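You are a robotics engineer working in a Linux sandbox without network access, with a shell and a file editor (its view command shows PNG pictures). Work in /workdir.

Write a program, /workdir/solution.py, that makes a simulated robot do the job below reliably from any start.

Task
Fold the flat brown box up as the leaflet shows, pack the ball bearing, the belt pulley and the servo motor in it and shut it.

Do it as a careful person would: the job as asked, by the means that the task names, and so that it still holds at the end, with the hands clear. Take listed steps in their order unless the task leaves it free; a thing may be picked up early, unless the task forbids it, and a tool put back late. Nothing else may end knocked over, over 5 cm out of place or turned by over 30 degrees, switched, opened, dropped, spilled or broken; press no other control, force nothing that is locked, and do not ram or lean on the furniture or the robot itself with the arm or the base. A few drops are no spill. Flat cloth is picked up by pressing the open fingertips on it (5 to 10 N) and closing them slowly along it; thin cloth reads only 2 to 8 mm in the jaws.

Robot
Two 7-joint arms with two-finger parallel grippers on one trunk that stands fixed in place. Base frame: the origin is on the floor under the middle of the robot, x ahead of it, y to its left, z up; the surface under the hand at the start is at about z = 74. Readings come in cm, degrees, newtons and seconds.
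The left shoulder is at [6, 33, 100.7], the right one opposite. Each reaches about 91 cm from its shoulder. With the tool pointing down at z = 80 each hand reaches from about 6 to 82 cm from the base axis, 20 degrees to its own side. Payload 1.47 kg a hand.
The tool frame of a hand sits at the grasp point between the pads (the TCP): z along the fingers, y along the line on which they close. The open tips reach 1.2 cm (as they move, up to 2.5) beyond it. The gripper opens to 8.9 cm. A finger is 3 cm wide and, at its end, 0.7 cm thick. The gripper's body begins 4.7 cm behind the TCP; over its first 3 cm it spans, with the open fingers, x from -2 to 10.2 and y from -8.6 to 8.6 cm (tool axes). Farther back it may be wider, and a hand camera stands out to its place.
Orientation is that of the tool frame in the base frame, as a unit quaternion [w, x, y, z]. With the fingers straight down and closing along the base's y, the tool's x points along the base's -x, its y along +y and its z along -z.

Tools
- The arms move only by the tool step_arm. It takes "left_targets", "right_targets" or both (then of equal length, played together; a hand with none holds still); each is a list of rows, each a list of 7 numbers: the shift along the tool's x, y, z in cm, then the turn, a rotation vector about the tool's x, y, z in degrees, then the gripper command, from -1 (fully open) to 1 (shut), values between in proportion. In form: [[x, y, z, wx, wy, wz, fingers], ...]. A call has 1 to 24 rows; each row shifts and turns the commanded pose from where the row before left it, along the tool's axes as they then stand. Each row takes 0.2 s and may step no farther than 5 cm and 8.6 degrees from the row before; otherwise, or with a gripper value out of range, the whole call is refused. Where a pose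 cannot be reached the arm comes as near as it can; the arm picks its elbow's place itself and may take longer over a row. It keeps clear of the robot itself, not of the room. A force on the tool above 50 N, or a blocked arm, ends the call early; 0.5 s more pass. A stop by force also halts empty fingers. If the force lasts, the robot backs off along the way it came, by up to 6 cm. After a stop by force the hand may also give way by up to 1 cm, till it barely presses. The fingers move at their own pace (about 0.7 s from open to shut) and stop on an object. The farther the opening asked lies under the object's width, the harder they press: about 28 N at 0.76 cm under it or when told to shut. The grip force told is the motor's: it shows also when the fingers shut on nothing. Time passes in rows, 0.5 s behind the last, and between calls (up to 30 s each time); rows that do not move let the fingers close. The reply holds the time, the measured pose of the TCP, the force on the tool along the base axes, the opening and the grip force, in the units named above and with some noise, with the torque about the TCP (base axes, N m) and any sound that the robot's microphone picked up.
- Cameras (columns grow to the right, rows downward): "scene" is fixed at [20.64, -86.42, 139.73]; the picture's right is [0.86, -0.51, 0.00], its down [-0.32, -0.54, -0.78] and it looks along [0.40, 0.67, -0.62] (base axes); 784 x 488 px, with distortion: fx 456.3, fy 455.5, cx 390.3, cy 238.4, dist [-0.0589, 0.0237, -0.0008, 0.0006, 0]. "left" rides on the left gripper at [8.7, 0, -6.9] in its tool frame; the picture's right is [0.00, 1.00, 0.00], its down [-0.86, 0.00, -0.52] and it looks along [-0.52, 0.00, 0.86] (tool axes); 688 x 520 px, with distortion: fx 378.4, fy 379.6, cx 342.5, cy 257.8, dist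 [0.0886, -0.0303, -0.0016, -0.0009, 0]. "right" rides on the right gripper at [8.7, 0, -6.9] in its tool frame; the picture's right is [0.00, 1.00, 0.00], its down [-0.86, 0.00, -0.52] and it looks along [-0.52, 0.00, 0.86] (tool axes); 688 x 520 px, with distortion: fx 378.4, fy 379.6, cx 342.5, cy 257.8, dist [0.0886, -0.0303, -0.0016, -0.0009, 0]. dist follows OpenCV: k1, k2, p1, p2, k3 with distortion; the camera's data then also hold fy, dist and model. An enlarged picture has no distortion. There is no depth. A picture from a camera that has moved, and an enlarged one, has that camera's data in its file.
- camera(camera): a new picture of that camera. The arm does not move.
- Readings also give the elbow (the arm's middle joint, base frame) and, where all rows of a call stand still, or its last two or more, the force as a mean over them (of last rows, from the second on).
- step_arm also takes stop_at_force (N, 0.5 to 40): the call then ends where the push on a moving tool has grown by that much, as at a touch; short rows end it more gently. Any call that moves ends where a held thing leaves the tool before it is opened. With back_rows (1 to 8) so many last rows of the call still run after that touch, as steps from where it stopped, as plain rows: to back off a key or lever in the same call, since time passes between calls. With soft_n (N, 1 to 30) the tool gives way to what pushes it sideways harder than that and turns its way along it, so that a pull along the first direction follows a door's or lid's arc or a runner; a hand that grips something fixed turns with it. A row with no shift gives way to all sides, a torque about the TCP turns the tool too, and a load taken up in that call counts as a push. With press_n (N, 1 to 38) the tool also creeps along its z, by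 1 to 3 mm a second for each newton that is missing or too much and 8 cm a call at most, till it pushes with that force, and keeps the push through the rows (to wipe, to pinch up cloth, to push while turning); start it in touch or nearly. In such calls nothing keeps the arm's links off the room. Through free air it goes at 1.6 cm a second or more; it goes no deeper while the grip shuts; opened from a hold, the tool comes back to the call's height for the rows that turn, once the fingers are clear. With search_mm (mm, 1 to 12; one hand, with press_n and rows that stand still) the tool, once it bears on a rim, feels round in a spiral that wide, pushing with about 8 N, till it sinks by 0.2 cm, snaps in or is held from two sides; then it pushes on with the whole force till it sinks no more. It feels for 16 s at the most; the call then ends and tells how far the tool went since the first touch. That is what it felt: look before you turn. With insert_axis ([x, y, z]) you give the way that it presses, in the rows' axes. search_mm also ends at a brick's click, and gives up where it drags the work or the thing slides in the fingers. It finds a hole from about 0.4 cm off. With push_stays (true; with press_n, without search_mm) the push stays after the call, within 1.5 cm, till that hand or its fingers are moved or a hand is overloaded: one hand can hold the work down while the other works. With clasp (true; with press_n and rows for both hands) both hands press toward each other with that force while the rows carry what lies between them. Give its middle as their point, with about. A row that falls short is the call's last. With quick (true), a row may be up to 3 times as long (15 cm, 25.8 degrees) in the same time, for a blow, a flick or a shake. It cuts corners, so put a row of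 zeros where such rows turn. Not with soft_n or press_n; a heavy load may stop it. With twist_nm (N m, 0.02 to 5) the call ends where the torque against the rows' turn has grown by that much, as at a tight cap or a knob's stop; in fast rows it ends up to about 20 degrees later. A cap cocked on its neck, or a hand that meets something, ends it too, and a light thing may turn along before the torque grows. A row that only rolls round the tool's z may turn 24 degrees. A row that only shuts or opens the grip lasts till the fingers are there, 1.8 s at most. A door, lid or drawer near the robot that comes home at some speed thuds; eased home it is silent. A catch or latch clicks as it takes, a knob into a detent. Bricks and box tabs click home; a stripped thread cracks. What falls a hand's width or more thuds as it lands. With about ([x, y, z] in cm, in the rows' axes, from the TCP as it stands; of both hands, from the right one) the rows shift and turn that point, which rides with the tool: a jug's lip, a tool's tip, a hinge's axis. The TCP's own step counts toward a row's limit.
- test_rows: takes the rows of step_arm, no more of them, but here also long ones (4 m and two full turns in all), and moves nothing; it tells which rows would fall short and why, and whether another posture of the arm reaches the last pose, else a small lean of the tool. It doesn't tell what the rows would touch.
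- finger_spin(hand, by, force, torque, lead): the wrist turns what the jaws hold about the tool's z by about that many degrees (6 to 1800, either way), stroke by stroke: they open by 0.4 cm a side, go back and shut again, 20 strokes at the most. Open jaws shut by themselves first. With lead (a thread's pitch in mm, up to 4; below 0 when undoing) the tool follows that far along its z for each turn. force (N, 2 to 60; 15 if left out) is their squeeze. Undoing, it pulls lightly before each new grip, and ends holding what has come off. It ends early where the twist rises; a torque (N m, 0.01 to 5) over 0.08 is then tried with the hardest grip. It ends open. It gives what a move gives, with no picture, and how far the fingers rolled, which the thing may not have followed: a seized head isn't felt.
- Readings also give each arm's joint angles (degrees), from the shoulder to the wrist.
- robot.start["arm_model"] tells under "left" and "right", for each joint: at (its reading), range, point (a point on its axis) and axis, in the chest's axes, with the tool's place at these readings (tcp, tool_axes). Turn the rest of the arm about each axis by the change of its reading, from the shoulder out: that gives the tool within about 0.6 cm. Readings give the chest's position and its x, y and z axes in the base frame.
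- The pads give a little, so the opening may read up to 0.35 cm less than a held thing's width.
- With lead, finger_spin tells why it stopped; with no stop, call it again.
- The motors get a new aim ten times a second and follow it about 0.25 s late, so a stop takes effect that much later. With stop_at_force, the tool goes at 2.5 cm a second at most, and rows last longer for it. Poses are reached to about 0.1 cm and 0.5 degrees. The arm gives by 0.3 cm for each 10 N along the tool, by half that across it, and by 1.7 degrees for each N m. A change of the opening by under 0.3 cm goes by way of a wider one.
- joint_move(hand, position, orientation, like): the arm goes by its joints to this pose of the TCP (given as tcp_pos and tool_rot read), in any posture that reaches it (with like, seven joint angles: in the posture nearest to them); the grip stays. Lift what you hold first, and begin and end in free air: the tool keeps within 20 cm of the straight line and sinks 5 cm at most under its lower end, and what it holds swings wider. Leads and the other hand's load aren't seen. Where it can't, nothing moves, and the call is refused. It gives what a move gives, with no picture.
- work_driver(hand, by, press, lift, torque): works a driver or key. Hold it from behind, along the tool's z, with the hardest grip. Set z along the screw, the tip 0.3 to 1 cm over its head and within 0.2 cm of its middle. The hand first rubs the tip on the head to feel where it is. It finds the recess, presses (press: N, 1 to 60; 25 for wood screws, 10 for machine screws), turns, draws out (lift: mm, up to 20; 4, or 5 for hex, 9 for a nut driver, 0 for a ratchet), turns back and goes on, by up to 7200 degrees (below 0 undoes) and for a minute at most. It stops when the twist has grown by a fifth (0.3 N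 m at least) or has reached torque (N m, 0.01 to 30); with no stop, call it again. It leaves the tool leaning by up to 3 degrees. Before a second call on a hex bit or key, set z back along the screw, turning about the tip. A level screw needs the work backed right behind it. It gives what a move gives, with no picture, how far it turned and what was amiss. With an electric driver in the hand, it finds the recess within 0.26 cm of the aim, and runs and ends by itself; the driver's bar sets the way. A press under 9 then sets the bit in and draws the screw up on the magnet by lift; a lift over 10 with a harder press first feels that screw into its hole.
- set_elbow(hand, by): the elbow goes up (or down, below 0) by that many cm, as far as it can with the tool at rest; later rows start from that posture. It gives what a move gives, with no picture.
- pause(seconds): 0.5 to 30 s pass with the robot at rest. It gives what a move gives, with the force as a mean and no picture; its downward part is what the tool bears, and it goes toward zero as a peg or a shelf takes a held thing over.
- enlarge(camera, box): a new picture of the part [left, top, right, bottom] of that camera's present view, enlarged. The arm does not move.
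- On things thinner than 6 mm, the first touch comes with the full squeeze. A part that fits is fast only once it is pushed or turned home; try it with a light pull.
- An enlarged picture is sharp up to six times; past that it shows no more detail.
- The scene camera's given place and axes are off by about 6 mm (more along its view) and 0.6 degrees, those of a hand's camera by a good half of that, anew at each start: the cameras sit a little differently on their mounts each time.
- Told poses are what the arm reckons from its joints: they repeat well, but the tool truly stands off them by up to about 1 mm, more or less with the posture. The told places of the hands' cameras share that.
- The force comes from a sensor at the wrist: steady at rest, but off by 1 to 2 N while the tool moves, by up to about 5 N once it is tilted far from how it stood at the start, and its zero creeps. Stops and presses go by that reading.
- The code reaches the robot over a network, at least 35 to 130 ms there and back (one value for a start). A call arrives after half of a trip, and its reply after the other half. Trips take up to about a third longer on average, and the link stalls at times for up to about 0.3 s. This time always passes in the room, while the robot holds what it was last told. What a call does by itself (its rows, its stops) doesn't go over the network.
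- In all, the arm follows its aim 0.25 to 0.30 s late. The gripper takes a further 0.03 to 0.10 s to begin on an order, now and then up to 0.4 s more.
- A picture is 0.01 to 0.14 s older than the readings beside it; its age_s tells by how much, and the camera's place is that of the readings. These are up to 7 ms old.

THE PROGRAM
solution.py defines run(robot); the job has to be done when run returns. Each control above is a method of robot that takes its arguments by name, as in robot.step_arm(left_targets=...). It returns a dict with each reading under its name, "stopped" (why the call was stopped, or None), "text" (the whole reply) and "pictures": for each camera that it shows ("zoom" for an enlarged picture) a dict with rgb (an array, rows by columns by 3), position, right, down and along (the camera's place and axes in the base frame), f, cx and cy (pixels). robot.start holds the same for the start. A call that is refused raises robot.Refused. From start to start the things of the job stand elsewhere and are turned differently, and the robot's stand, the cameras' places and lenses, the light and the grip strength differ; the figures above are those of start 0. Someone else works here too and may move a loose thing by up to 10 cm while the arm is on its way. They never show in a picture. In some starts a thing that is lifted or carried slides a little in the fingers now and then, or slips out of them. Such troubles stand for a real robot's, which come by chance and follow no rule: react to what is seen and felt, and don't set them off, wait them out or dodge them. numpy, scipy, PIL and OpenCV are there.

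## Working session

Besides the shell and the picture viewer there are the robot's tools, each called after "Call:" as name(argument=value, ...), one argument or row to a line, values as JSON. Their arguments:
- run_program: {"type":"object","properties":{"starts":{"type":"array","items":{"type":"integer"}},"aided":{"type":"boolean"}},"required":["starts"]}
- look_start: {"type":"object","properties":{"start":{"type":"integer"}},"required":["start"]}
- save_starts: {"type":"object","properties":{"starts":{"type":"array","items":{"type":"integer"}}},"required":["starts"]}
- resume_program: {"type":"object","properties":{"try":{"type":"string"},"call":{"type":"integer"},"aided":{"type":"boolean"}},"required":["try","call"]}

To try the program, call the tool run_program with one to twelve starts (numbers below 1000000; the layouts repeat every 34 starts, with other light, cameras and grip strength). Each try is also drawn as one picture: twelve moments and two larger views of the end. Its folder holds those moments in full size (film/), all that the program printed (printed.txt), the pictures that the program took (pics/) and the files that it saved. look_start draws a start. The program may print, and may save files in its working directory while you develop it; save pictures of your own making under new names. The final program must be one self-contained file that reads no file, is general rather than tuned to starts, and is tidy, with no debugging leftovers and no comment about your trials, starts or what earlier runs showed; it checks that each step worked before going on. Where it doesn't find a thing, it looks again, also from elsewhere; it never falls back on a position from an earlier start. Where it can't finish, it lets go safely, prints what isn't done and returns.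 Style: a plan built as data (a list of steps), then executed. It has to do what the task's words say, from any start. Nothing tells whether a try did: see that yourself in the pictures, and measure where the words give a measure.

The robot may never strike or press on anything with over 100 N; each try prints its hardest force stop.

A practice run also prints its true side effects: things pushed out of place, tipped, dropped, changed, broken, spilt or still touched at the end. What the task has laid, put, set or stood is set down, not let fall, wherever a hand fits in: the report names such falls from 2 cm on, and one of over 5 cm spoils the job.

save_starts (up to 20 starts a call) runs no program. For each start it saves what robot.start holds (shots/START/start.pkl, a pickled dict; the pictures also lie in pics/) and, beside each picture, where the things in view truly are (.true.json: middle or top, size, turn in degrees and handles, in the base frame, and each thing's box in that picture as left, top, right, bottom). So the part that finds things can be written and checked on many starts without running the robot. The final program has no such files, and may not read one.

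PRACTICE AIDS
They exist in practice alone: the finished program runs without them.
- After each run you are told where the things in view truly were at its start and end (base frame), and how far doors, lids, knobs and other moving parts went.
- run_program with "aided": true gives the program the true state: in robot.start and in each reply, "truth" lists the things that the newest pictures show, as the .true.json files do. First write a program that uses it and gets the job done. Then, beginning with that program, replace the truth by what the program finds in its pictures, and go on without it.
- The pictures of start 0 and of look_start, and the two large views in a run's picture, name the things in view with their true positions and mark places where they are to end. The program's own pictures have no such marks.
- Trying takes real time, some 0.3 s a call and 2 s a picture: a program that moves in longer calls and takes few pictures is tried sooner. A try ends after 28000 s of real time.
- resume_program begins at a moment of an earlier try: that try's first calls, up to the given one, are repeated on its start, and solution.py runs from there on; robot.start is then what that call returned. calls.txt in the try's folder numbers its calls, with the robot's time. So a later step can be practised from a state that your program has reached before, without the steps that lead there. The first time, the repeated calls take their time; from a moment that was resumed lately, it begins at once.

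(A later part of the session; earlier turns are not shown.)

View /workdir/dev/mont_092_open.png

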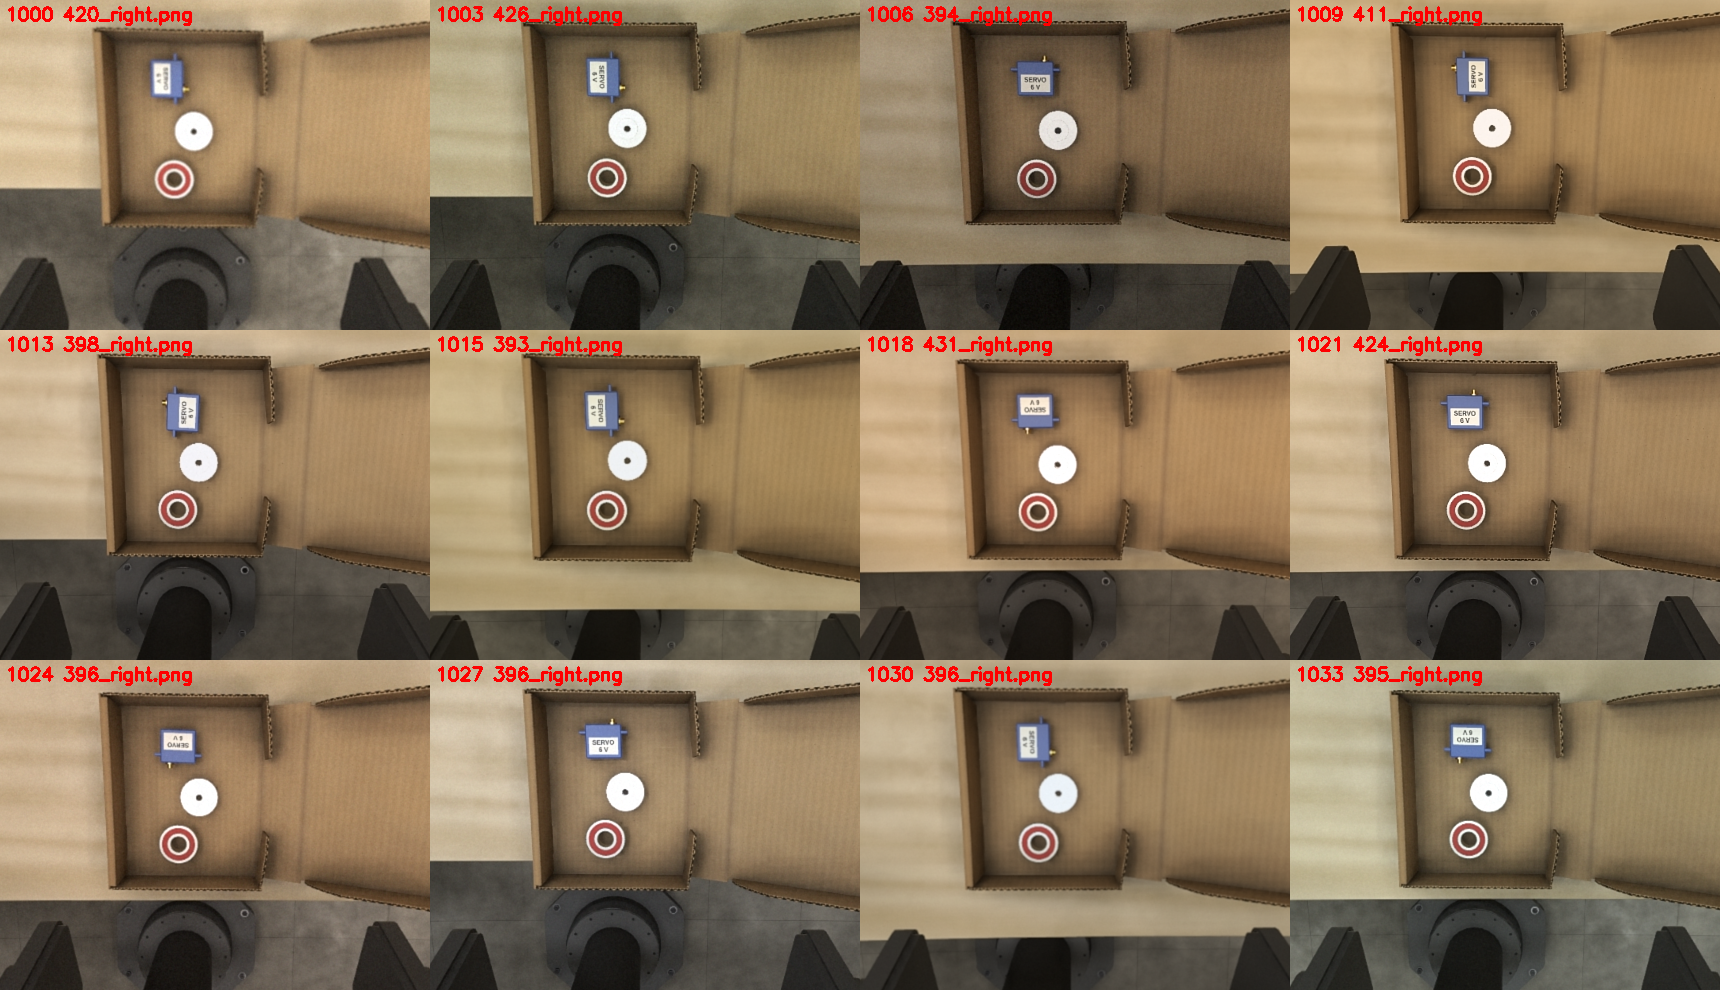

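View /workdir/dev/mont_092_shut.png

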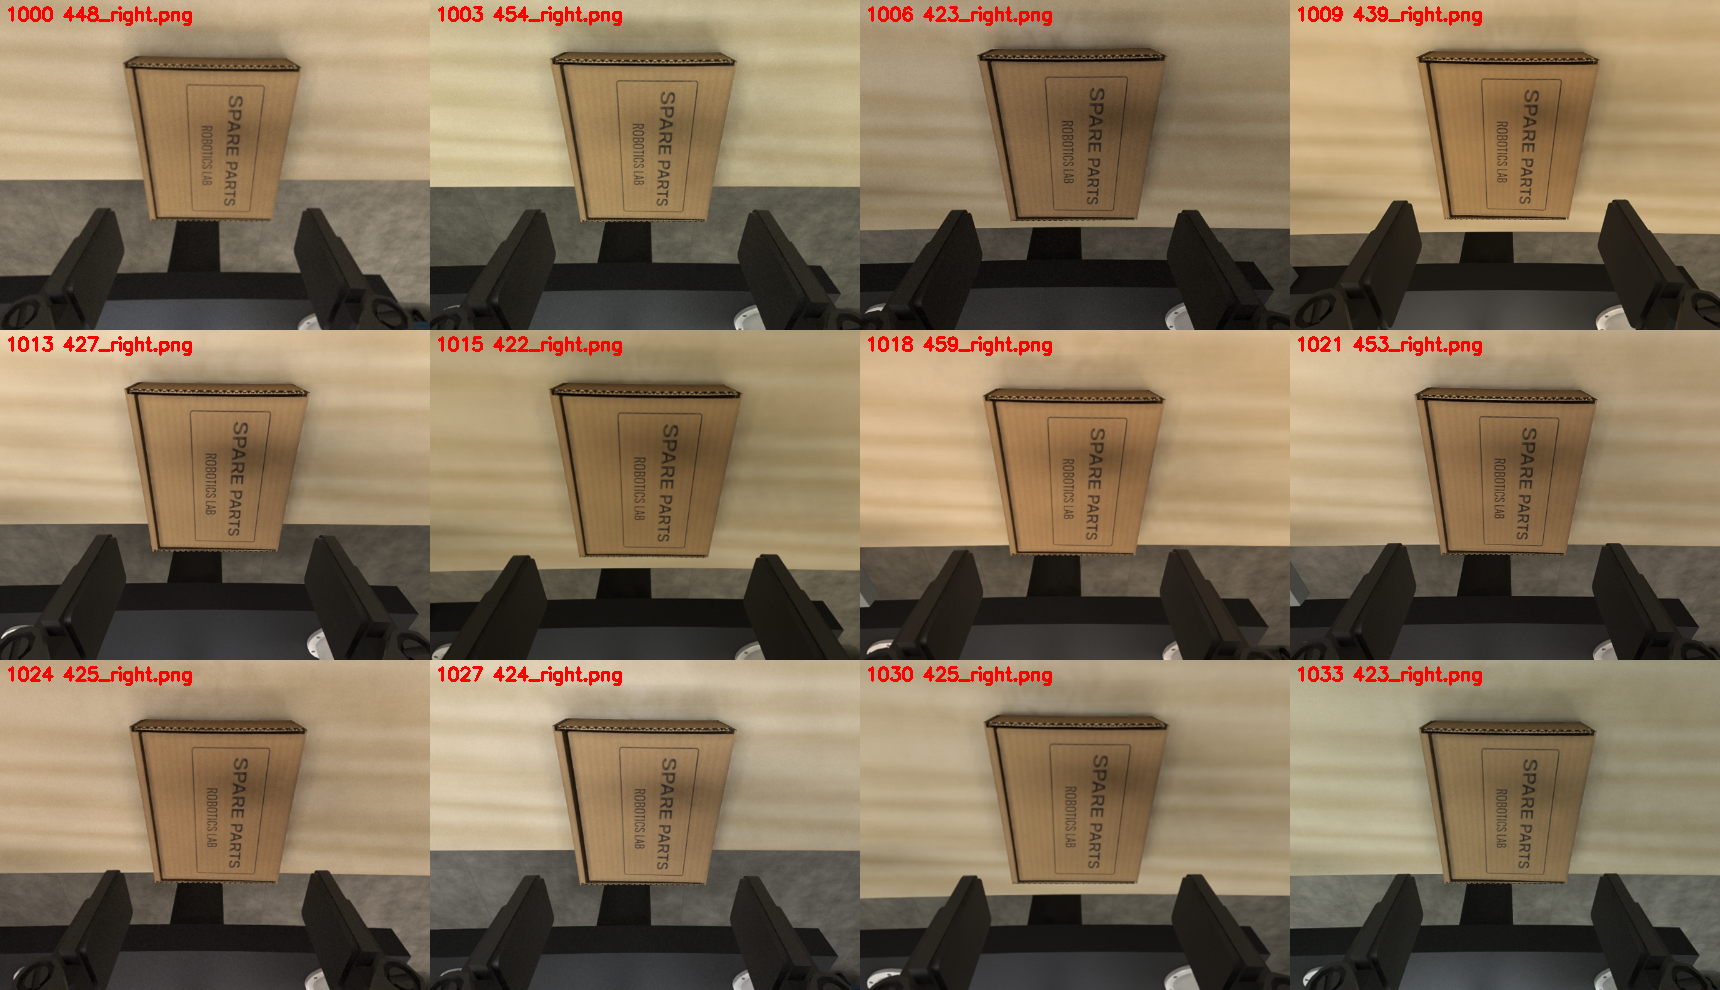

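Call:
run_program(
  starts=[2006,2008,2011,2014,2017,2021,2024,2027,2030,2032,2036,2039],
  aided=false,
)

```text
start 2006: the program ran to its end; ended at 894 s after 414 calls; force stops 0; side effects: none; picture: runs/093_start2006/film.png
truly, at the start (base frame, cm): flat brown box middle [58.8, -23.9, 74.1], turned 151.0 degrees; ball bearing middle [48.9, 8.5, 74.9], turned 164.0 degrees; flat brown box inside top [58.7, -24.0, 74.3], turned 151.0 degrees; belt pulley middle [73.1, -1.6, 74.9], turned -105.0 degrees; servo motor middle [74.2, 17.6, 74.9], turned 165.0 degrees; flat brown box right side middle [47.7, -17.6, 74.1], turned to 0.0 degrees (shut 90.0, open 0.0); flat brown box right back ear middle [42.2, -27.4, 74.1], turned to 0.0 degrees (shut 90.0, open 0.0); flat brown box back wall middle [53.3, -33.7, 74.1], turned to -0.0 degrees (shut 90.0, open 0.0); flat brown box right front ear middle [53.2, -7.8, 74.1], turned to -0.0 degrees (shut 90.0, open 0.0); flat brown box right lid wing middle [37.6, -37.7, 74.1], turned to 0.0 degrees (shut 90.0, open 0.0); flat brown box front wall middle [64.4, -14.0, 74.1], turned to -0.0 degrees (shut 90.0, open 0.0); flat brown box lid middle [48.0, -43.1, 74.1], turned to -0.0 degrees (shut 90.0, open 0.0); flat brown box wall top middle [65.8, -11.4, 74.1], turned to -0.0 degrees (shut 90.0, open 0.0); flat brown box inner wall middle [67.3, -8.8, 74.1], turned to -0.0 degrees (shut 90.0, open 0.0); flat brown box left side middle [70.0, -30.2, 74.1], turned to -0.0 degrees (shut 90.0, open 0.0); flat brown box left back ear middle [64.5, -40.0, 74.1], turned to 0.0 degrees (shut 90.0, open 0.0)
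truly, at the end (base frame, cm): flat brown box middle [51.1, -6.2, 74.1], turned 179.0 degrees; servo motor middle [56.6, -5.1, 75.2], turned 179.0 degrees; flat brown box wall top middle [51.3, 2.2, 79.5], turned to 80.4 degrees (shut 90.0, open 0.0); flat brown box front wall middle [51.3, 2.5, 76.8], turned to 89.5 degrees (shut 90.0, open 0.0); flat brown box inner wall middle [51.2, 1.8, 77.0], turned to 98.7 degrees (shut 90.0, open 0.0); flat brown box lid flap middle [51.2, 1.5, 77.0], turned to 89.4 degrees (shut 90.0, open 0.0); flat brown box back wall middle [51.0, -14.8, 76.8], turned to 90.1 degrees (shut 90.0, open 0.0); flat brown box lid middle [51.1, -6.7, 79.3], turned to 90.9 degrees (shut 90.0, open 0.0); flat brown box right lid wing middle [41.5, -6.2, 77.2], turned to 91.4 degrees (shut 90.0, open 0.0); flat brown box right side middle [41.0, -6.0, 76.8], turned to 89.3 degrees (shut 90.0, open 0.0); blue plug middle [67.6, 47.6, 74.7], turned -93.0 degrees; flat brown box left lid wing middle [60.8, -6.5, 77.2], turned to 92.1 degrees (shut 90.0, open 0.0); flat brown box left side middle [61.3, -6.3, 76.8], turned to 89.3 degrees (shut 90.0, open 0.0)
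truly, parts that move: flat brown box right side turns from 90 (shut) to 0 (open) degrees: 0 at the start, 0 to 145 on the way, 89.3 at the end; flat brown box right back ear turns from 90 (shut) to 0 (open) degrees: 0 at the start, -22.1 to 151.4 on the way, 89.7 at the end; flat brown box back wall turns from 90 (shut) to 0 (open) degrees: -0 at the start, -1.8 to 90.5 on the way, 90.1 at the end; flat brown box right front ear turns from 90 (shut) to 0 (open) degrees: -0 at the start, -22.1 to 151.5 on the way, 89.6 at the end; flat brown box right lid wing turns from 90 (shut) to 0 (open) degrees: 0 at the start, -1.1 to 172 on the way, 91.4 at the end; flat brown box front wall turns from 90 (shut) to 0 (open) degrees: -0 at the start, -0.1 to 94.5 on the way, 89.5 at the end; flat brown box lid turns from 90 (shut) to 0 (open) degrees: -0 at the start, -0.5 to 90.9 on the way, 90.9 at the end; flat brown box wall top turns from 90 (shut) to 0 (open) degrees: -0 at the start, -0 to 98.4 on the way, 80.4 at the end
The box is folded, packed and shut.

start 2008: the program ran to its end; ended at 881 s after 393 calls; force stops 0; side effects: none; picture: runs/093_start2008/film.png
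truly, at the start (base frame, cm): flat brown box middle [52.3, -8.1, 74.1], turned 173.0 degrees; ball bearing middle [73.5, 21.7, 74.9], turned -151.0 degrees; flat brown box inside top [52.3, -8.3, 74.3], turned 173.0 degrees; belt pulley middle [72.2, 6.4, 74.9], turned 48.0 degrees; servo motor middle [64.5, 23.9, 74.9], turned 36.0 degrees; flat brown box right side middle [39.6, -6.5, 74.1], turned to 0.0 degrees (shut 90.0, open 0.0); flat brown box right back ear middle [38.2, -17.7, 74.1], turned to 0.0 degrees (shut 90.0, open 0.0); flat brown box back wall middle [50.9, -19.4, 74.1], turned to -0.0 degrees (shut 90.0, open 0.0); flat brown box right front ear middle [41.0, 4.7, 74.1], turned to -0.0 degrees (shut 90.0, open 0.0); flat brown box front wall middle [53.8, 3.1, 74.1], turned to -0.0 degrees (shut 90.0, open 0.0); flat brown box right lid wing middle [37.8, -28.9, 74.1], turned to 0.0 degrees (shut 90.0, open 0.0); flat brown box lid middle [49.5, -30.1, 74.1], turned to 0.0 degrees (shut 90.0, open 0.0); flat brown box left side middle [65.0, -9.8, 74.1], turned to 0.0 degrees (shut 90.0, open 0.0); flat brown box wall top middle [54.1, 6.1, 74.1], turned to -0.0 degrees (shut 90.0, open 0.0); flat brown box left back ear middle [63.6, -20.9, 74.1], turned to 0.0 degrees (shut 90.0, open 0.0); flat brown box inner wall middle [54.5, 9.0, 74.1], turned to -0.0 degrees (shut 90.0, open 0.0)
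truly, at the end (base frame, cm): flat brown box middle [51.2, -6.3, 74.1], turned 180.0 degrees; servo motor middle [57.0, -5.2, 75.2], turned 0.0 degrees; flat brown box wall top middle [51.3, 2.0, 79.5], turned to 80.4 degrees (shut 90.0, open 0.0); flat brown box front wall middle [51.3, 2.4, 76.8], turned to 89.5 degrees (shut 90.0, open 0.0); flat brown box inner wall middle [51.3, 1.6, 77.0], turned to 98.7 degrees (shut 90.0, open 0.0); flat brown box lid flap middle [51.3, 1.3, 77.0], turned to 89.4 degrees (shut 90.0, open 0.0); flat brown box back wall middle [51.2, -15.0, 76.8], turned to 90.1 degrees (shut 90.0, open 0.0); flat brown box lid middle [51.2, -6.8, 79.3], turned to 90.8 degrees (shut 90.0, open 0.0); flat brown box right lid wing middle [41.6, -6.5, 77.3], turned to 91.3 degrees (shut 90.0, open 0.0); flat brown box right side middle [41.1, -6.3, 76.8], turned to 89.3 degrees (shut 90.0, open 0.0); flat brown box left lid wing middle [60.9, -6.5, 77.3], turned to 92.3 degrees (shut 90.0, open 0.0); flat brown box left side middle [61.4, -6.4, 76.8], turned to 89.3 degrees (shut 90.0, open 0.0)
truly, parts that move: flat brown box right side turns from 90 (shut) to 0 (open) degrees: 0 at the start, 0 to 145.7 on the way, 89.3 at the end; flat brown box right back ear turns from 90 (shut) to 0 (open) degrees: 0 at the start, -24 to 151.9 on the way, 89.7 at the end; flat brown box back wall turns from 90 (shut) to 0 (open) degrees: -0 at the start, -1.8 to 90.5 on the way, 90.1 at the end; flat brown box right front ear turns from 90 (shut) to 0 (open) degrees: -0 at the start, -24 to 152.4 on the way, 89.6 at the end; flat brown box front wall turns from 90 (shut) to 0 (open) degrees: -0 at the start, -0 to 93.1 on the way, 89.5 at the end; flat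 brown box right lid wing turns from 90 (shut) to 0 (open) degrees: 0 at the start, 0 to 172 on the way, 91.3 at the end; flat brown box lid turns from 90 (shut) to 0 (open) degrees: 0 at the start, -0.5 to 90.8 on the way, 90.8 at the end; flat brown box left side turns from 90 (shut) to 0 (open) degrees: 0 at the start, 0 to 139.8 on the way, 89.3 at the end
The box is folded, packed and shut.

start 2011: the program ran to its end; ended at 856 s after 377 calls; force stops 0; side effects: none; picture: runs/093_start2011/film.png
truly, at the start (base frame, cm): flat brown box middle [49.1, -13.9, 74.1], turned -153.0 degrees; ball bearing middle [47.6, 14.1, 74.9], turned 41.0 degrees; flat brown box inside top [49.2, -14.1, 74.3], turned -153.0 degrees; belt pulley middle [46.4, 21.8, 74.9], turned -112.0 degrees; servo motor middle [70.3, 11.8, 74.9], turned 120.0 degrees; flat brown box inner wall middle [41.2, 1.5, 74.1], turned to -0.0 degrees (shut 90.0, open 0.0); flat brown box wall top middle [42.6, -1.2, 74.1], turned to -0.0 degrees (shut 90.0, open 0.0); flat brown box left front ear middle [55.4, 1.9, 74.1], turned to -0.0 degrees (shut 90.0, open 0.0); flat brown box front wall middle [43.9, -3.8, 74.1], turned to -0.0 degrees (shut 90.0, open 0.0); flat brown box right side middle [37.7, -19.7, 74.1], turned to 0.0 degrees (shut 90.0, open 0.0); flat brown box right back ear middle [42.8, -29.8, 74.1], turned to 0.0 degrees (shut 90.0, open 0.0); flat brown box back wall middle [54.2, -24.0, 74.1], turned to -0.0 degrees (shut 90.0, open 0.0); flat brown box right front ear middle [32.6, -9.7, 74.1], turned to -0.0 degrees (shut 90.0, open 0.0); flat brown box right lid wing middle [48.8, -39.3, 74.1], turned to 0.0 degrees (shut 90.0, open 0.0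); flat brown box left side middle [60.5, -8.1, 74.1], turned to 0.0 degrees (shut 90.0, open 0.0); flat brown box lid middle [59.1, -33.6, 74.1], turned to 0.0 degrees (shut 90.0, open 0.0)
truly, at the end (base frame, cm): flat brown box middle [51.3, -6.2, 74.1], turned 179.0 degrees; ball bearing middle [46.3, -5.0, 75.2], turned 85.0 degrees; servo motor middle [57.5, -3.6, 75.2], turned 179.0 degrees; flat brown box wall top middle [51.4, 2.2, 79.5], turned to 80.9 degrees (shut 90.0, open 0.0); flat brown box front wall middle [51.4, 2.5, 76.8], turned to 89.5 degrees (shut 90.0, open 0.0); flat brown box inner wall middle [51.4, 1.8, 77.0], turned to 98.3 degrees (shut 90.0, open 0.0); flat brown box lid flap middle [51.4, 1.5, 77.0], turned to 89.5 degrees (shut 90.0, open 0.0); flat brown box left front ear middle [58.7, 2.1, 76.8], turned to 89.6 degrees (shut 90.0, open 0.0); flat brown box back wall middle [51.2, -14.8, 76.8], turned to 90.0 degrees (shut 90.0, open 0.0); flat brown box lid middle [51.3, -6.7, 79.3], turned to 90.7 degrees (shut 90.0, open 0.0); blue plug middle [57.6, 52.6, 74.7], turned -93.0 degrees; flat brown box right lid wing middle [41.7, -6.2, 77.3], turned to 91.7 degrees (shut 90.0, open 0.0); flat brown box right side middle [41.1, -6.0, 76.8], turned to 89.3 degrees (shut 90.0, open 0.0); flat brown box left lid wing middle [60.9, -6.5, 77.3], turned to 92.4 degrees (shut 90.0, open 0.0); flat brown box left side middle [61.5, -6.3, 76.8], turned to 89.3 degrees (shut 90.0, open 0.0)
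truly, parts that move: flat brown box inner wall turns from 90 (shut) to 0 (open) degrees: -0 at the start, -0 to 106.5 on the way, 98.3 at the end; flat brown box wall top turns from 90 (shut) to 0 (open) degrees: -0 at the start, -0 to 98 on the way, 80.9 at the end; flat brown box left front ear turns from 90 (shut) to 0 (open) degrees: -0 at the start, -8.9 to 151.8 on the way, 89.6 at the end; flat brown box front wall turns from 90 (shut) to 0 (open) degrees: -0 at the start, -0 to 93.8 on the way, 89.5 at the end; flat brown box right side turns from 90 (shut) to 0 (open) degrees: 0 at the start, 0 to 146.1 on the way, 89.3 at the end; flat brown box right back ear turns from 90 (shut) to 0 (open) degrees: 0 at the start, -24.9 to 152.1 on the way, 89.6 at the end; flat brown box back wall turns from 90 (shut) to 0 (open) degrees: -0 at the start, -1.7 to 90.5 on the way, 90 at the end; flat brown box right front ear turns from 90 (shut) to 0 (open) degrees: -0 at the start, -24.9 to 152.3 on the way, 89.6 at the end
The box is folded, packed and shut.

start 2014: the program ran to its end; ended at 882 s after 393 calls; force stops 0; side effects: none; picture: runs/093_start2014/film.png
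truly, at the start (base frame, cm): flat brown box middle [55.5, -14.2, 74.1], turned 163.0 degrees; ball bearing middle [65.0, 14.2, 74.9], turned 16.0 degrees; flat brown box inside top [55.4, -14.4, 74.3], turned 163.0 degrees; belt pulley middle [48.0, 23.5, 74.9], turned 28.0 degrees; servo motor middle [39.5, 6.2, 74.9], turned 67.0 degrees; flat brown box back wall middle [52.1, -25.0, 74.1], turned to -0.0 degrees (shut 90.0, open 0.0); flat brown box left back ear middle [64.3, -28.8, 74.1], turned to 0.0 degrees (shut 90.0, open 0.0); flat brown box left side middle [67.7, -18.1, 74.1], turned to 0.0 degrees (shut 90.0, open 0.0); flat brown box right back ear middle [39.9, -21.1, 74.1], turned to 0.0 degrees (shut 90.0, open 0.0); flat brown box right side middle [43.2, -10.4, 74.1], turned to 0.0 degrees (shut 90.0, open 0.0); flat brown box lid middle [48.8, -35.3, 74.1], turned to 0.0 degrees (shut 90.0, open 0.0); flat brown box front wall middle [58.9, -3.4, 74.1], turned to -0.0 degrees (shut 90.0, open 0.0); flat brown box left lid wing middle [59.9, -39.2, 74.1], turned to 0.0 degrees (shut 90.0, open 0.0); flat brown box wall top middle [59.8, -0.6, 74.1], turned to -0.0 degrees (shut 90.0, open 0.0); flat brown box left front ear middle [71.1, -7.3, 74.1], turned to -0.0 degrees (shut 90.0, open 0.0); flat brown box right lid wing middle [37.5, -32.1, 74.1], turned to 0.0 degrees (shut 90.0, open 0.0)
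truly, at the end (base frame, cm): flat brown box middle [51.4, -6.3, 74.1], turned 179.0 degrees; ball bearing middle [45.7, -5.0, 75.2], turned 31.0 degrees; servo motor middle [56.8, -5.1, 75.2], turned 91.0 degrees; flat brown box wall top middle [51.5, 2.1, 79.5], turned to 80.7 degrees (shut 90.0, open 0.0); flat brown box right front ear middle [44.3, 2.1, 76.8], turned to 89.6 degrees (shut 90.0, open 0.0); flat brown box front wall middle [51.6, 2.4, 76.8], turned to 89.5 degrees (shut 90.0, open 0.0); flat brown box inner wall middle [51.5, 1.7, 77.0], turned to 98.4 degrees (shut 90.0, open 0.0); flat brown box lid flap middle [51.5, 1.4, 77.0], turned to 89.6 degrees (shut 90.0, open 0.0); flat brown box back wall middle [51.3, -14.9, 76.8], turned to 90.1 degrees (shut 90.0, open 0.0); flat brown box lid middle [51.4, -6.8, 79.4], turned to 90.6 degrees (shut 90.0, open 0.0); flat brown box right lid wing middle [41.8, -6.3, 77.3], turned to 92.0 degrees (shut 90.0, open 0.0); flat brown box right side middle [41.3, -6.2, 76.8], turned to 89.3 degrees (shut 90.0, open 0.0); flat brown box left lid wing middle [61.1, -6.6, 77.3], turned to 92.6 degrees (shut 90.0, open 0.0); flat brown box left side middle [61.6, -6.4, 76.8], turned to 89.3 degrees (shut 90.0, open 0.0)
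truly, parts that move: flat brown box back wall turns from 90 (shut) to 0 (open) degrees: -0 at the start, -1.6 to 90.5 on the way, 90.1 at the end; flat brown box left back ear turns from 90 (shut) to 0 (open) degrees: 0 at the start, -9.2 to 151.2 on the way, 89.7 at the end; flat brown box left side turns from 90 (shut) to 0 (open) degrees: 0 at the start, 0 to 139.5 on the way, 89.3 at the end; flat brown box right back ear turns from 90 (shut) to 0 (open) degrees: 0 at the start, -22.8 to 152.1 on the way, 89.7 at the end; flat brown box right side turns from 90 (shut) to 0 (open) degrees: 0 at the start, 0 to 145.3 on the way, 89.3 at the end; flat brown box lid turns from 90 (shut) to 0 (open) degrees: 0 at the start, -0.5 to 90.6 on the way, 90.6 at the end; flat brown box front wall turns from 90 (shut) to 0 (open) degrees: -0 at the start, -0.1 to 92.4 on the way, 89.5 at the end; flat brown box left lid wing turns from 90 (shut) to 0 (open) degrees: 0 at the start, 0 to 172 on the way, 92.6 at the end
The box is folded, packed and shut.

start 2017: the program ran to its end; ended at 909 s after 404 calls; force stops 0; side effects: none; picture: runs/093_start2017/film.png
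truly, at the start (base frame, cm): flat brown box middle [61.7, -14.3, 74.1], turned -168.0 degrees; ball bearing middle [82.3, 14.5, 74.9], turned 50.0 degrees; flat brown box inside top [61.7, -14.5, 74.3], turned -168.0 degrees; belt pulley middle [44.3, 8.3, 74.9], turned 77.0 degrees; servo motor middle [50.7, 21.5, 74.9], turned 159.0 degrees; flat brown box right side middle [49.2, -17.0, 74.1], turned to 0.0 degrees (shut 90.0, open 0.0); flat brown box right front ear middle [46.8, -6.0, 74.1], turned to -0.0 degrees (shut 90.0, open 0.0); flat brown box right back ear middle [51.6, -28.0, 74.1], turned to 0.0 degrees (shut 90.0, open 0.0); flat brown box front wall middle [59.2, -3.2, 74.1], turned to -0.0 degrees (shut 90.0, open 0.0); flat brown box wall top middle [58.6, -0.3, 74.1], turned to -0.0 degrees (shut 90.0, open 0.0); flat brown box inner wall middle [58.0, 2.6, 74.1], turned to -0.0 degrees (shut 90.0, open 0.0); flat brown box back wall middle [64.1, -25.4, 74.1], turned to -0.0 degrees (shut 90.0, open 0.0); flat brown box right lid wing middle [55.0, -38.8, 74.1], turned to 0.0 degrees (shut 90.0, open 0.0); flat brown box left side middle [74.2, -11.5, 74.1], turned to 0.0 degrees (shut 90.0, open 0.0); flat brown box left front ear middle [71.8, -0.5, 74.1], turned to -0.0 degrees (shut 90.0, open 0.0); flat brown box lid middle [66.4, -35.9, 74.1], turned to 0.0 degrees (shut 90.0, open 0.0)
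truly, at the end (base frame, cm): flat brown box middle [51.2, -5.8, 74.1], turned 180.0 degrees; servo motor middle [56.8, -4.8, 75.2], turned 180.0 degrees; flat brown box wall top middle [51.3, 2.6, 79.5], turned to 80.3 degrees (shut 90.0, open 0.0); flat brown box front wall middle [51.3, 2.9, 76.8], turned to 89.5 degrees (shut 90.0, open 0.0); flat brown box inner wall middle [51.3, 2.2, 77.0], turned to 98.8 degrees (shut 90.0, open 0.0); flat brown box lid flap middle [51.3, 1.8, 77.0], turned to 89.4 degrees (shut 90.0, open 0.0); flat brown box back wall middle [51.2, -14.4, 76.8], turned to 90.1 degrees (shut 90.0, open 0.0); flat brown box lid middle [51.2, -6.3, 79.3], turned to 90.8 degrees (shut 90.0, open 0.0); blue plug middle [62.6, 47.6, 74.7], turned -93.0 degrees; flat brown box right lid wing middle [41.6, -5.9, 77.3], turned to 91.4 degrees (shut 90.0, open 0.0); flat brown box right side middle [41.0, -5.7, 76.8], turned to 89.3 degrees (shut 90.0, open 0.0); flat brown box left lid wing middle [60.8, -6.0, 77.3], turned to 92.8 degrees (shut 90.0, open 0.0); flat brown box left side middle [61.4, -5.8, 76.8], turned to 89.3 degrees (shut 90.0, open 0.0)
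truly, parts that move: flat brown box right side turns from 90 (shut) to 0 (open) degrees: 0 at the start, 0 to 145.4 on the way, 89.3 at the end; flat brown box right front ear turns from 90 (shut) to 0 (open) degrees: -0 at the start, -22.9 to 151.4 on the way, 89.6 at the end; flat brown box right back ear turns from 90 (shut) to 0 (open) degrees: 0 at the start, -22.9 to 152.4 on the way, 89.6 at the end; flat brown box front wall turns from 90 (shut) to 0 (open) degrees: -0 at the start, -0 to 94 on the way, 89.5 at the end; flat brown box wall top turns from 90 (shut) to 0 (open) degrees: -0 at the start, -0 to 98.2 on the way, 80.3 at the end; flat brown box inner wall turns from 90 (shut) to 0 (open) degrees: -0 at the start, -0 to 110.2 on the way, 98.8 at the end; flat brown box back wall turns from 90 (shut) to 0 (open) degrees: -0 at the start, -1.8 to 90.5 on the way, 90.1 at the end; flat brown box right lid wing turns from 90 (shut) to 0 (open) degrees: 0 at the start, 0 to 172 on the way, 91.4 at the end
The box is folded, packed and shut.

start 2021: the program ran to its end; ended at 962 s after 439 calls; force stops 0; side effects: none; picture: runs/093_start2021/film.png
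truly, at the start (base frame, cm): flat brown box middle [55.0, -31.2, 74.1], turned -165.0 degrees; ball bearing middle [41.4, 2.2, 74.9], turned 178.0 degrees; flat brown box inside top [55.0, -31.4, 74.3], turned -165.0 degrees; belt pulley middle [56.1, 2.6, 74.9], turned -135.0 degrees; servo motor middle [50.6, -4.6, 74.9], turned 169.0 degrees; flat brown box right side middle [42.6, -34.5, 74.1], turned to 0.0 degrees (shut 90.0, open 0.0); flat brown box right front ear middle [39.7, -23.6, 74.1], turned to -0.0 degrees (shut 90.0, open 0.0); flat brown box front wall middle [52.1, -20.3, 74.1], turned to -0.0 degrees (shut 90.0, open 0.0); flat brown box right back ear middle [45.5, -45.4, 74.1], turned to 0.0 degrees (shut 90.0, open 0.0); flat brown box wall top middle [51.3, -17.4, 74.1], turned to -0.0 degrees (shut 90.0, open 0.0); flat brown box back wall middle [57.9, -42.2, 74.1], turned to -0.0 degrees (shut 90.0, open 0.0); flat brown box inner wall middle [50.6, -14.6, 74.1], turned to -0.0 degrees (shut 90.0, open 0.0); flat brown box left side middle [67.4, -27.9, 74.1], turned to 0.0 degrees (shut 90.0, open 0.0); flat brown box left front ear middle [64.5, -17.1, 74.1], turned to -0.0 degrees (shut 90.0, open 0.0); flat brown box right lid wing middle [49.4, -56.0, 74.1], turned to 0.0 degrees (shut 90.0, open 0.0); flat brown box left back ear middle [70.3, -38.8, 74.1], turned to 0.0 degrees (shut 90.0, open 0.0)
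truly, at the end (base frame, cm): flat brown box middle [51.3, -6.1, 74.1], turned 179.0 degrees; ball bearing middle [45.8, -4.8, 75.2], turned -153.0 degrees; flat brown box inside top [51.3, -6.2, 74.3], turned 179.0 degrees; belt pulley middle [51.3, -7.3, 75.2], turned -120.0 degrees; servo motor middle [56.9, -5.1, 75.2], turned -180.0 degrees; blue plug middle [57.6, 37.6, 74.7], turned -93.0 degrees; flat brown box wall top middle [51.4, 2.3, 79.5], turned to 81.3 degrees (shut 90.0, open 0.0); flat brown box front wall middle [51.4, 2.6, 76.8], turned to 89.5 degrees (shut 90.0, open 0.0); flat brown box inner wall middle [51.4, 1.9, 76.9], turned to 97.9 degrees (shut 90.0, open 0.0); flat brown box lid flap middle [51.4, 1.5, 77.0], turned to 88.9 degrees (shut 90.0, open 0.0); flat brown box left front ear middle [58.6, 2.2, 76.8], turned to 89.6 degrees (shut 90.0, open 0.0); flat brown box back wall middle [51.2, -14.7, 76.8], turned to 89.5 degrees (shut 90.0, open 0.0); flat brown box lid middle [51.3, -6.6, 79.3], turned to 91.2 degrees (shut 90.0, open 0.0); flat brown box right lid wing middle [41.6, -6.2, 77.3], turned to 91.3 degrees (shut 90.0, open 0.0); flat brown box right side middle [41.1, -6.0, 76.8], turned to 89.3 degrees (shut 90.0, open 0.0); flat brown box left lid wing middle [60.9, -6.4, 77.3], turned to 92.3 degrees (shut 90.0, open 0.0)
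truly, parts that move: flat brown box right side turns from 90 (shut) to 0 (open) degrees: 0 at the start, 0 to 146.2 on the way, 89.3 at the end; flat brown box right front ear turns from 90 (shut) to 0 (open) degrees: -0 at the start, -25.2 to 151.5 on the way, 89.6 at the end; flat brown box front wall turns from 90 (shut) to 0 (open) degrees: -0 at the start, -0.1 to 93.8 on the way, 89.5 at the end; flat brown box right back ear turns from 90 (shut) to 0 (open) degrees: 0 at the start, -25.2 to 152.4 on the way, 89.6 at the end; flat brown box wall top turns from 90 (shut) to 0 (open) degrees: -0 at the start, -0 to 98.1 on the way, 81.3 at the end; flat brown box back wall turns from 90 (shut) to 0 (open) degrees: -0 at the start, -1.7 to 90.5 on the way, 89.5 at the end; flat brown box inner wall turns from 90 (shut) to 0 (open) degrees: -0 at the start, -0 to 106.5 on the way, 97.9 at the end; flat brown box left side turns from 90 (shut) to 0 (open) degrees: 0 at the start, 0 to 139.2 on the way, 89.3 at the end
Trouble in 'pack the servo motor': stopped in row 7 (left hand): the held thing left the tool; the commanded pose is now the measured one
The box is folded, packed and shut.

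start 2024: the program ran to its end; ended at 829 s after 376 calls; force stops 0; side effects: none; picture: runs/093_start2024/film.png
truly, at the start (base frame, cm): flat brown box middle [52.5, -12.2, 74.1], turned 175.0 degrees; ball bearing middle [53.0, 31.9, 74.9], turned 129.0 degrees; flat brown box inside top [52.5, -12.4, 74.3], turned 175.0 degrees; belt pulley middle [67.0, 19.0, 74.9], turned 168.0 degrees; servo motor middle [44.2, 19.6, 74.9], turned 142.0 degrees; flat brown box right side middle [39.8, -11.1, 74.1], turned to 0.0 degrees (shut 90.0, open 0.0); flat brown box right back ear middle [38.8, -22.3, 74.1], turned to 0.0 degrees (shut 90.0, open 0.0); flat brown box back wall middle [51.5, -23.5, 74.1], turned to -0.0 degrees (shut 90.0, open 0.0); flat brown box right front ear middle [40.8, 0.1, 74.1], turned to -0.0 degrees (shut 90.0, open 0.0); flat brown box front wall middle [53.5, -1.0, 74.1], turned to -0.0 degrees (shut 90.0, open 0.0); flat brown box wall top middle [53.8, 2.0, 74.1], turned to -0.0 degrees (shut 90.0, open 0.0); flat brown box right lid wing middle [38.8, -33.6, 74.1], turned to 0.0 degrees (shut 90.0, open 0.0); flat brown box lid middle [50.5, -34.3, 74.1], turned to 0.0 degrees (shut 90.0, open 0.0); flat brown box inner wall middle [54.1, 4.9, 74.1], turned to -0.0 degrees (shut 90.0, open 0.0); flat brown box left side middle [65.3, -13.4, 74.1], turned to 0.0 degrees (shut 90.0, open 0.0); flat brown box left back ear middle [64.2, -24.6, 74.1], turned to 0.0 degrees (shut 90.0, open 0.0)
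truly, at the end (base frame, cm): flat brown box middle [51.3, -6.0, 74.1], turned 180.0 degrees; servo motor middle [56.7, -5.0, 75.2], turned 179.0 degrees; flat brown box wall top middle [51.3, 2.3, 79.5], turned to 81.0 degrees (shut 90.0, open 0.0); flat brown box front wall middle [51.3, 2.7, 76.8], turned to 89.5 degrees (shut 90.0, open 0.0); flat brown box inner wall middle [51.3, 2.0, 76.9], turned to 98.1 degrees (shut 90.0, open 0.0); flat brown box lid flap middle [51.3, 1.6, 77.0], turned to 89.4 degrees (shut 90.0, open 0.0); flat brown box back wall middle [51.2, -14.7, 76.8], turned to 90.1 degrees (shut 90.0, open 0.0); flat brown box lid middle [51.3, -6.5, 79.3], turned to 90.9 degrees (shut 90.0, open 0.0); flat brown box right lid wing middle [41.6, -6.1, 77.2], turned to 91.6 degrees (shut 90.0, open 0.0); flat brown box right side middle [41.1, -6.0, 76.8], turned to 89.3 degrees (shut 90.0, open 0.0); flat brown box left lid wing middle [60.9, -6.3, 77.2], turned to 91.8 degrees (shut 90.0, open 0.0); flat brown box left side middle [61.4, -6.1, 76.8], turned to 89.3 degrees (shut 90.0, open 0.0); blue plug middle [57.5, 57.6, 74.7], turned -93.0 degrees
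truly, parts that move: flat brown box right side turns from 90 (shut) to 0 (open) degrees: 0 at the start, 0 to 146 on the way, 89.3 at the end; flat brown box right back ear turns from 90 (shut) to 0 (open) degrees: 0 at the start, -24.5 to 151.6 on the way, 89.7 at the end; flat brown box back wall turns from 90 (shut) to 0 (open) degrees: -0 at the start, -1.8 to 90.5 on the way, 90.1 at the end; flat brown box right front ear turns from 90 (shut) to 0 (open) degrees: -0 at the start, -24.6 to 151.8 on the way, 89.6 at the end; flat brown box front wall turns from 90 (shut) to 0 (open) degrees: -0 at the start, -0 to 92.8 on the way, 89.5 at the end; flat brown box wall top turns from 90 (shut) to 0 (open) degrees: -0 at the start, -0 to 98.1 on the way, 81 at the end; flat brown box right lid wing turns from 90 (shut) to 0 (open) degrees: 0 at the start, 0 to 172 on the way, 91.6 at the end; flat brown box lid turns from 90 (shut) to 0 (open) degrees: 0 at the start, -0.5 to 90.9 on the way, 90.9 at the end
The box is folded, packed and shut.

start 2027: the program ran to its end; ended at 894 s after 405 calls; force stops 0; side effects: none; picture: runs/093_start2027/film.png
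truly, at the start (base frame, cm): flat brown box middle [65.5, -15.4, 74.1], turned 162.0 degrees; ball bearing middle [62.2, 8.6, 74.9], turned 17.0 degrees; flat brown box inside top [65.5, -15.5, 74.3], turned 162.0 degrees; belt pulley middle [69.8, 11.7, 74.9], turned 42.0 degrees; servo motor middle [53.3, 11.2, 74.9], turned 61.0 degrees; flat brown box right back ear middle [49.9, -22.2, 74.1], turned to 0.0 degrees (shut 90.0, open 0.0); flat brown box right side middle [53.3, -11.5, 74.1], turned to 0.0 degrees (shut 90.0, open 0.0); flat brown box right lid wing middle [47.5, -33.2, 74.1], turned to 0.0 degrees (shut 90.0, open 0.0); flat brown box right front ear middle [56.7, -0.8, 74.1], turned to -0.0 degrees (shut 90.0, open 0.0); flat brown box back wall middle [62.1, -26.2, 74.1], turned to -0.0 degrees (shut 90.0, open 0.0); flat brown box lid middle [58.8, -36.5, 74.1], turned to 0.0 degrees (shut 90.0, open 0.0); flat brown box front wall middle [69.0, -4.6, 74.1], turned to -0.0 degrees (shut 90.0, open 0.0); flat brown box wall top middle [69.9, -1.7, 74.1], turned to -0.0 degrees (shut 90.0, open 0.0); flat brown box inner wall middle [70.8, 1.1, 74.1], turned to -0.0 degrees (shut 90.0, open 0.0); flat brown box lid flap middle [55.6, -46.3, 74.1], turned to 0.0 degrees (shut 90.0, open 0.0); flat brown box left back ear middle [74.3, -30.0, 74.1], turned to 0.0 degrees (shut 90.0, open 0.0)
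truly, at the end (base frame, cm): flat brown box middle [54.8, -6.0, 74.1], turned 179.0 degrees; servo motor middle [60.2, -4.8, 75.2], turned 89.0 degrees; flat brown box wall top middle [54.9, 2.4, 79.5], turned to 81.8 degrees (shut 90.0, open 0.0); flat brown box right front ear middle [47.7, 2.4, 76.8], turned to 89.6 degrees (shut 90.0, open 0.0); flat brown box front wall middle [54.9, 2.7, 76.8], turned to 89.5 degrees (shut 90.0, open 0.0); flat brown box inner wall middle [54.9, 2.0, 76.9], turned to 97.4 degrees (shut 90.0, open 0.0); flat brown box lid flap middle [54.9, 1.6, 77.0], turned to 89.6 degrees (shut 90.0, open 0.0); flat brown box back wall middle [54.7, -14.7, 76.8], turned to 90.1 degrees (shut 90.0, open 0.0); flat brown box lid middle [54.8, -6.5, 79.3], turned to 90.7 degrees (shut 90.0, open 0.0); flat brown box right lid wing middle [45.2, -6.1, 77.3], turned to 92.0 degrees (shut 90.0, open 0.0); flat brown box right side middle [44.7, -5.9, 76.8], turned to 89.3 degrees (shut 90.0, open 0.0); blue plug middle [72.6, 42.6, 74.7], turned -93.0 degrees; flat brown box left lid wing middle [64.4, -6.3, 77.3], turned to 92.5 degrees (shut 90.0, open 0.0); flat brown box left side middle [65.0, -6.1, 76.8], turned to 89.3 degrees (shut 90.0, open 0.0)
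truly, parts that move: flat brown box right back ear turns from 90 (shut) to 0 (open) degrees: 0 at the start, -20.6 to 152.8 on the way, 89.6 at the end; flat brown box right side turns from 90 (shut) to 0 (open) degrees: 0 at the start, 0 to 144.4 on the way, 89.3 at the end; flat brown box right lid wing turns from 90 (shut) to 0 (open) degrees: 0 at the start, -1.7 to 172 on the way, 92 at the end; flat brown box right front ear turns from 90 (shut) to 0 (open) degrees: -0 at the start, -20.7 to 151.3 on the way, 89.6 at the end; flat brown box back wall turns from 90 (shut) to 0 (open) degrees: -0 at the start, -1.7 to 90.5 on the way, 90.1 at the end; flat brown box lid turns from 90 (shut) to 0 (open) degrees: 0 at the start, -0.5 to 90.7 on the way, 90.7 at the end; flat brown box front wall turns from 90 (shut) to 0 (open) degrees: -0 at the start, -0 to 91.4 on the way, 89.5 at the end; flat brown box wall top turns from 90 (shut) to 0 (open) degrees: -0 at the start, -0 to 98.6 on the way, 81.8 at the end
The box is folded, packed and shut.

start 2030: the program ran to its end; ended at 891 s after 405 calls; force stops 0; side effects: none; picture: runs/093_start2030/film.png
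truly, at the start (base frame, cm): flat brown box middle [59.2, -23.4, 74.1], turned 172.0 degrees; ball bearing middle [51.7, 17.1, 74.9], turned -154.0 degrees; flat brown box inside top [59.1, -23.6, 74.3], turned 172.0 degrees; belt pulley middle [44.7, 7.1, 74.9], turned 70.0 degrees; servo motor middle [59.7, 10.6, 74.9], turned 72.0 degrees; blue plug middle [62.6, 42.6, 74.7], turned -93.0 degrees; flat brown box right side middle [46.5, -21.8, 74.1], turned to 0.0 degrees (shut 90.0, open 0.0); flat brown box right back ear middle [45.0, -32.9, 74.1], turned to 0.0 degrees (shut 90.0, open 0.0); flat brown box right front ear middle [47.9, -10.6, 74.1], turned to -0.0 degrees (shut 90.0, open 0.0); flat brown box inner wall middle [61.4, -6.3, 74.1], turned to -0.0 degrees (shut 90.0, open 0.0); flat brown box back wall middle [57.7, -34.7, 74.1], turned to -0.0 degrees (shut 90.0, open 0.0); flat brown box right lid wing middle [44.6, -44.2, 74.1], turned to 0.0 degrees (shut 90.0, open 0.0); flat brown box front wall middle [60.6, -12.2, 74.1], turned to -0.0 degrees (shut 90.0, open 0.0); flat brown box wall top middle [61.0, -9.3, 74.1], turned to -0.0 degrees (shut 90.0, open 0.0); flat brown box lid middle [56.3, -45.4, 74.1], turned to 0.0 degrees (shut 90.0, open 0.0)
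truly, at the end (base frame, cm): flat brown box middle [51.5, -6.0, 74.1], turned 179.0 degrees; servo motor middle [56.8, -5.0, 75.2], turned 89.0 degrees; flat brown box wall top middle [51.6, 2.4, 79.5], turned to 81.0 degrees (shut 90.0, open 0.0); flat brown box front wall middle [51.6, 2.7, 76.8], turned to 89.5 degrees (shut 90.0, open 0.0); flat brown box inner wall middle [51.6, 2.0, 76.9], turned to 98.1 degrees (shut 90.0, open 0.0); flat brown box lid flap middle [51.6, 1.6, 77.1], turned to 89.9 degrees (shut 90.0, open 0.0); blue plug middle [62.6, 42.6, 74.7], turned -93.0 degrees; flat brown box back wall middle [51.4, -14.7, 76.8], turned to 90.1 degrees (shut 90.0, open 0.0); flat brown box lid middle [51.5, -6.5, 79.4], turned to 90.4 degrees (shut 90.0, open 0.0); flat brown box right lid wing middle [41.8, -6.0, 77.3], turned to 91.4 degrees (shut 90.0, open 0.0); flat brown box right side middle [41.3, -5.9, 76.8], turned to 89.3 degrees (shut 90.0, open 0.0); flat brown box left lid wing middle [61.1, -6.3, 77.3], turned to 92.2 degrees (shut 90.0, open 0.0); flat brown box left side middle [61.7, -6.1, 76.8], turned to 89.3 degrees (shut 90.0, open 0.0)
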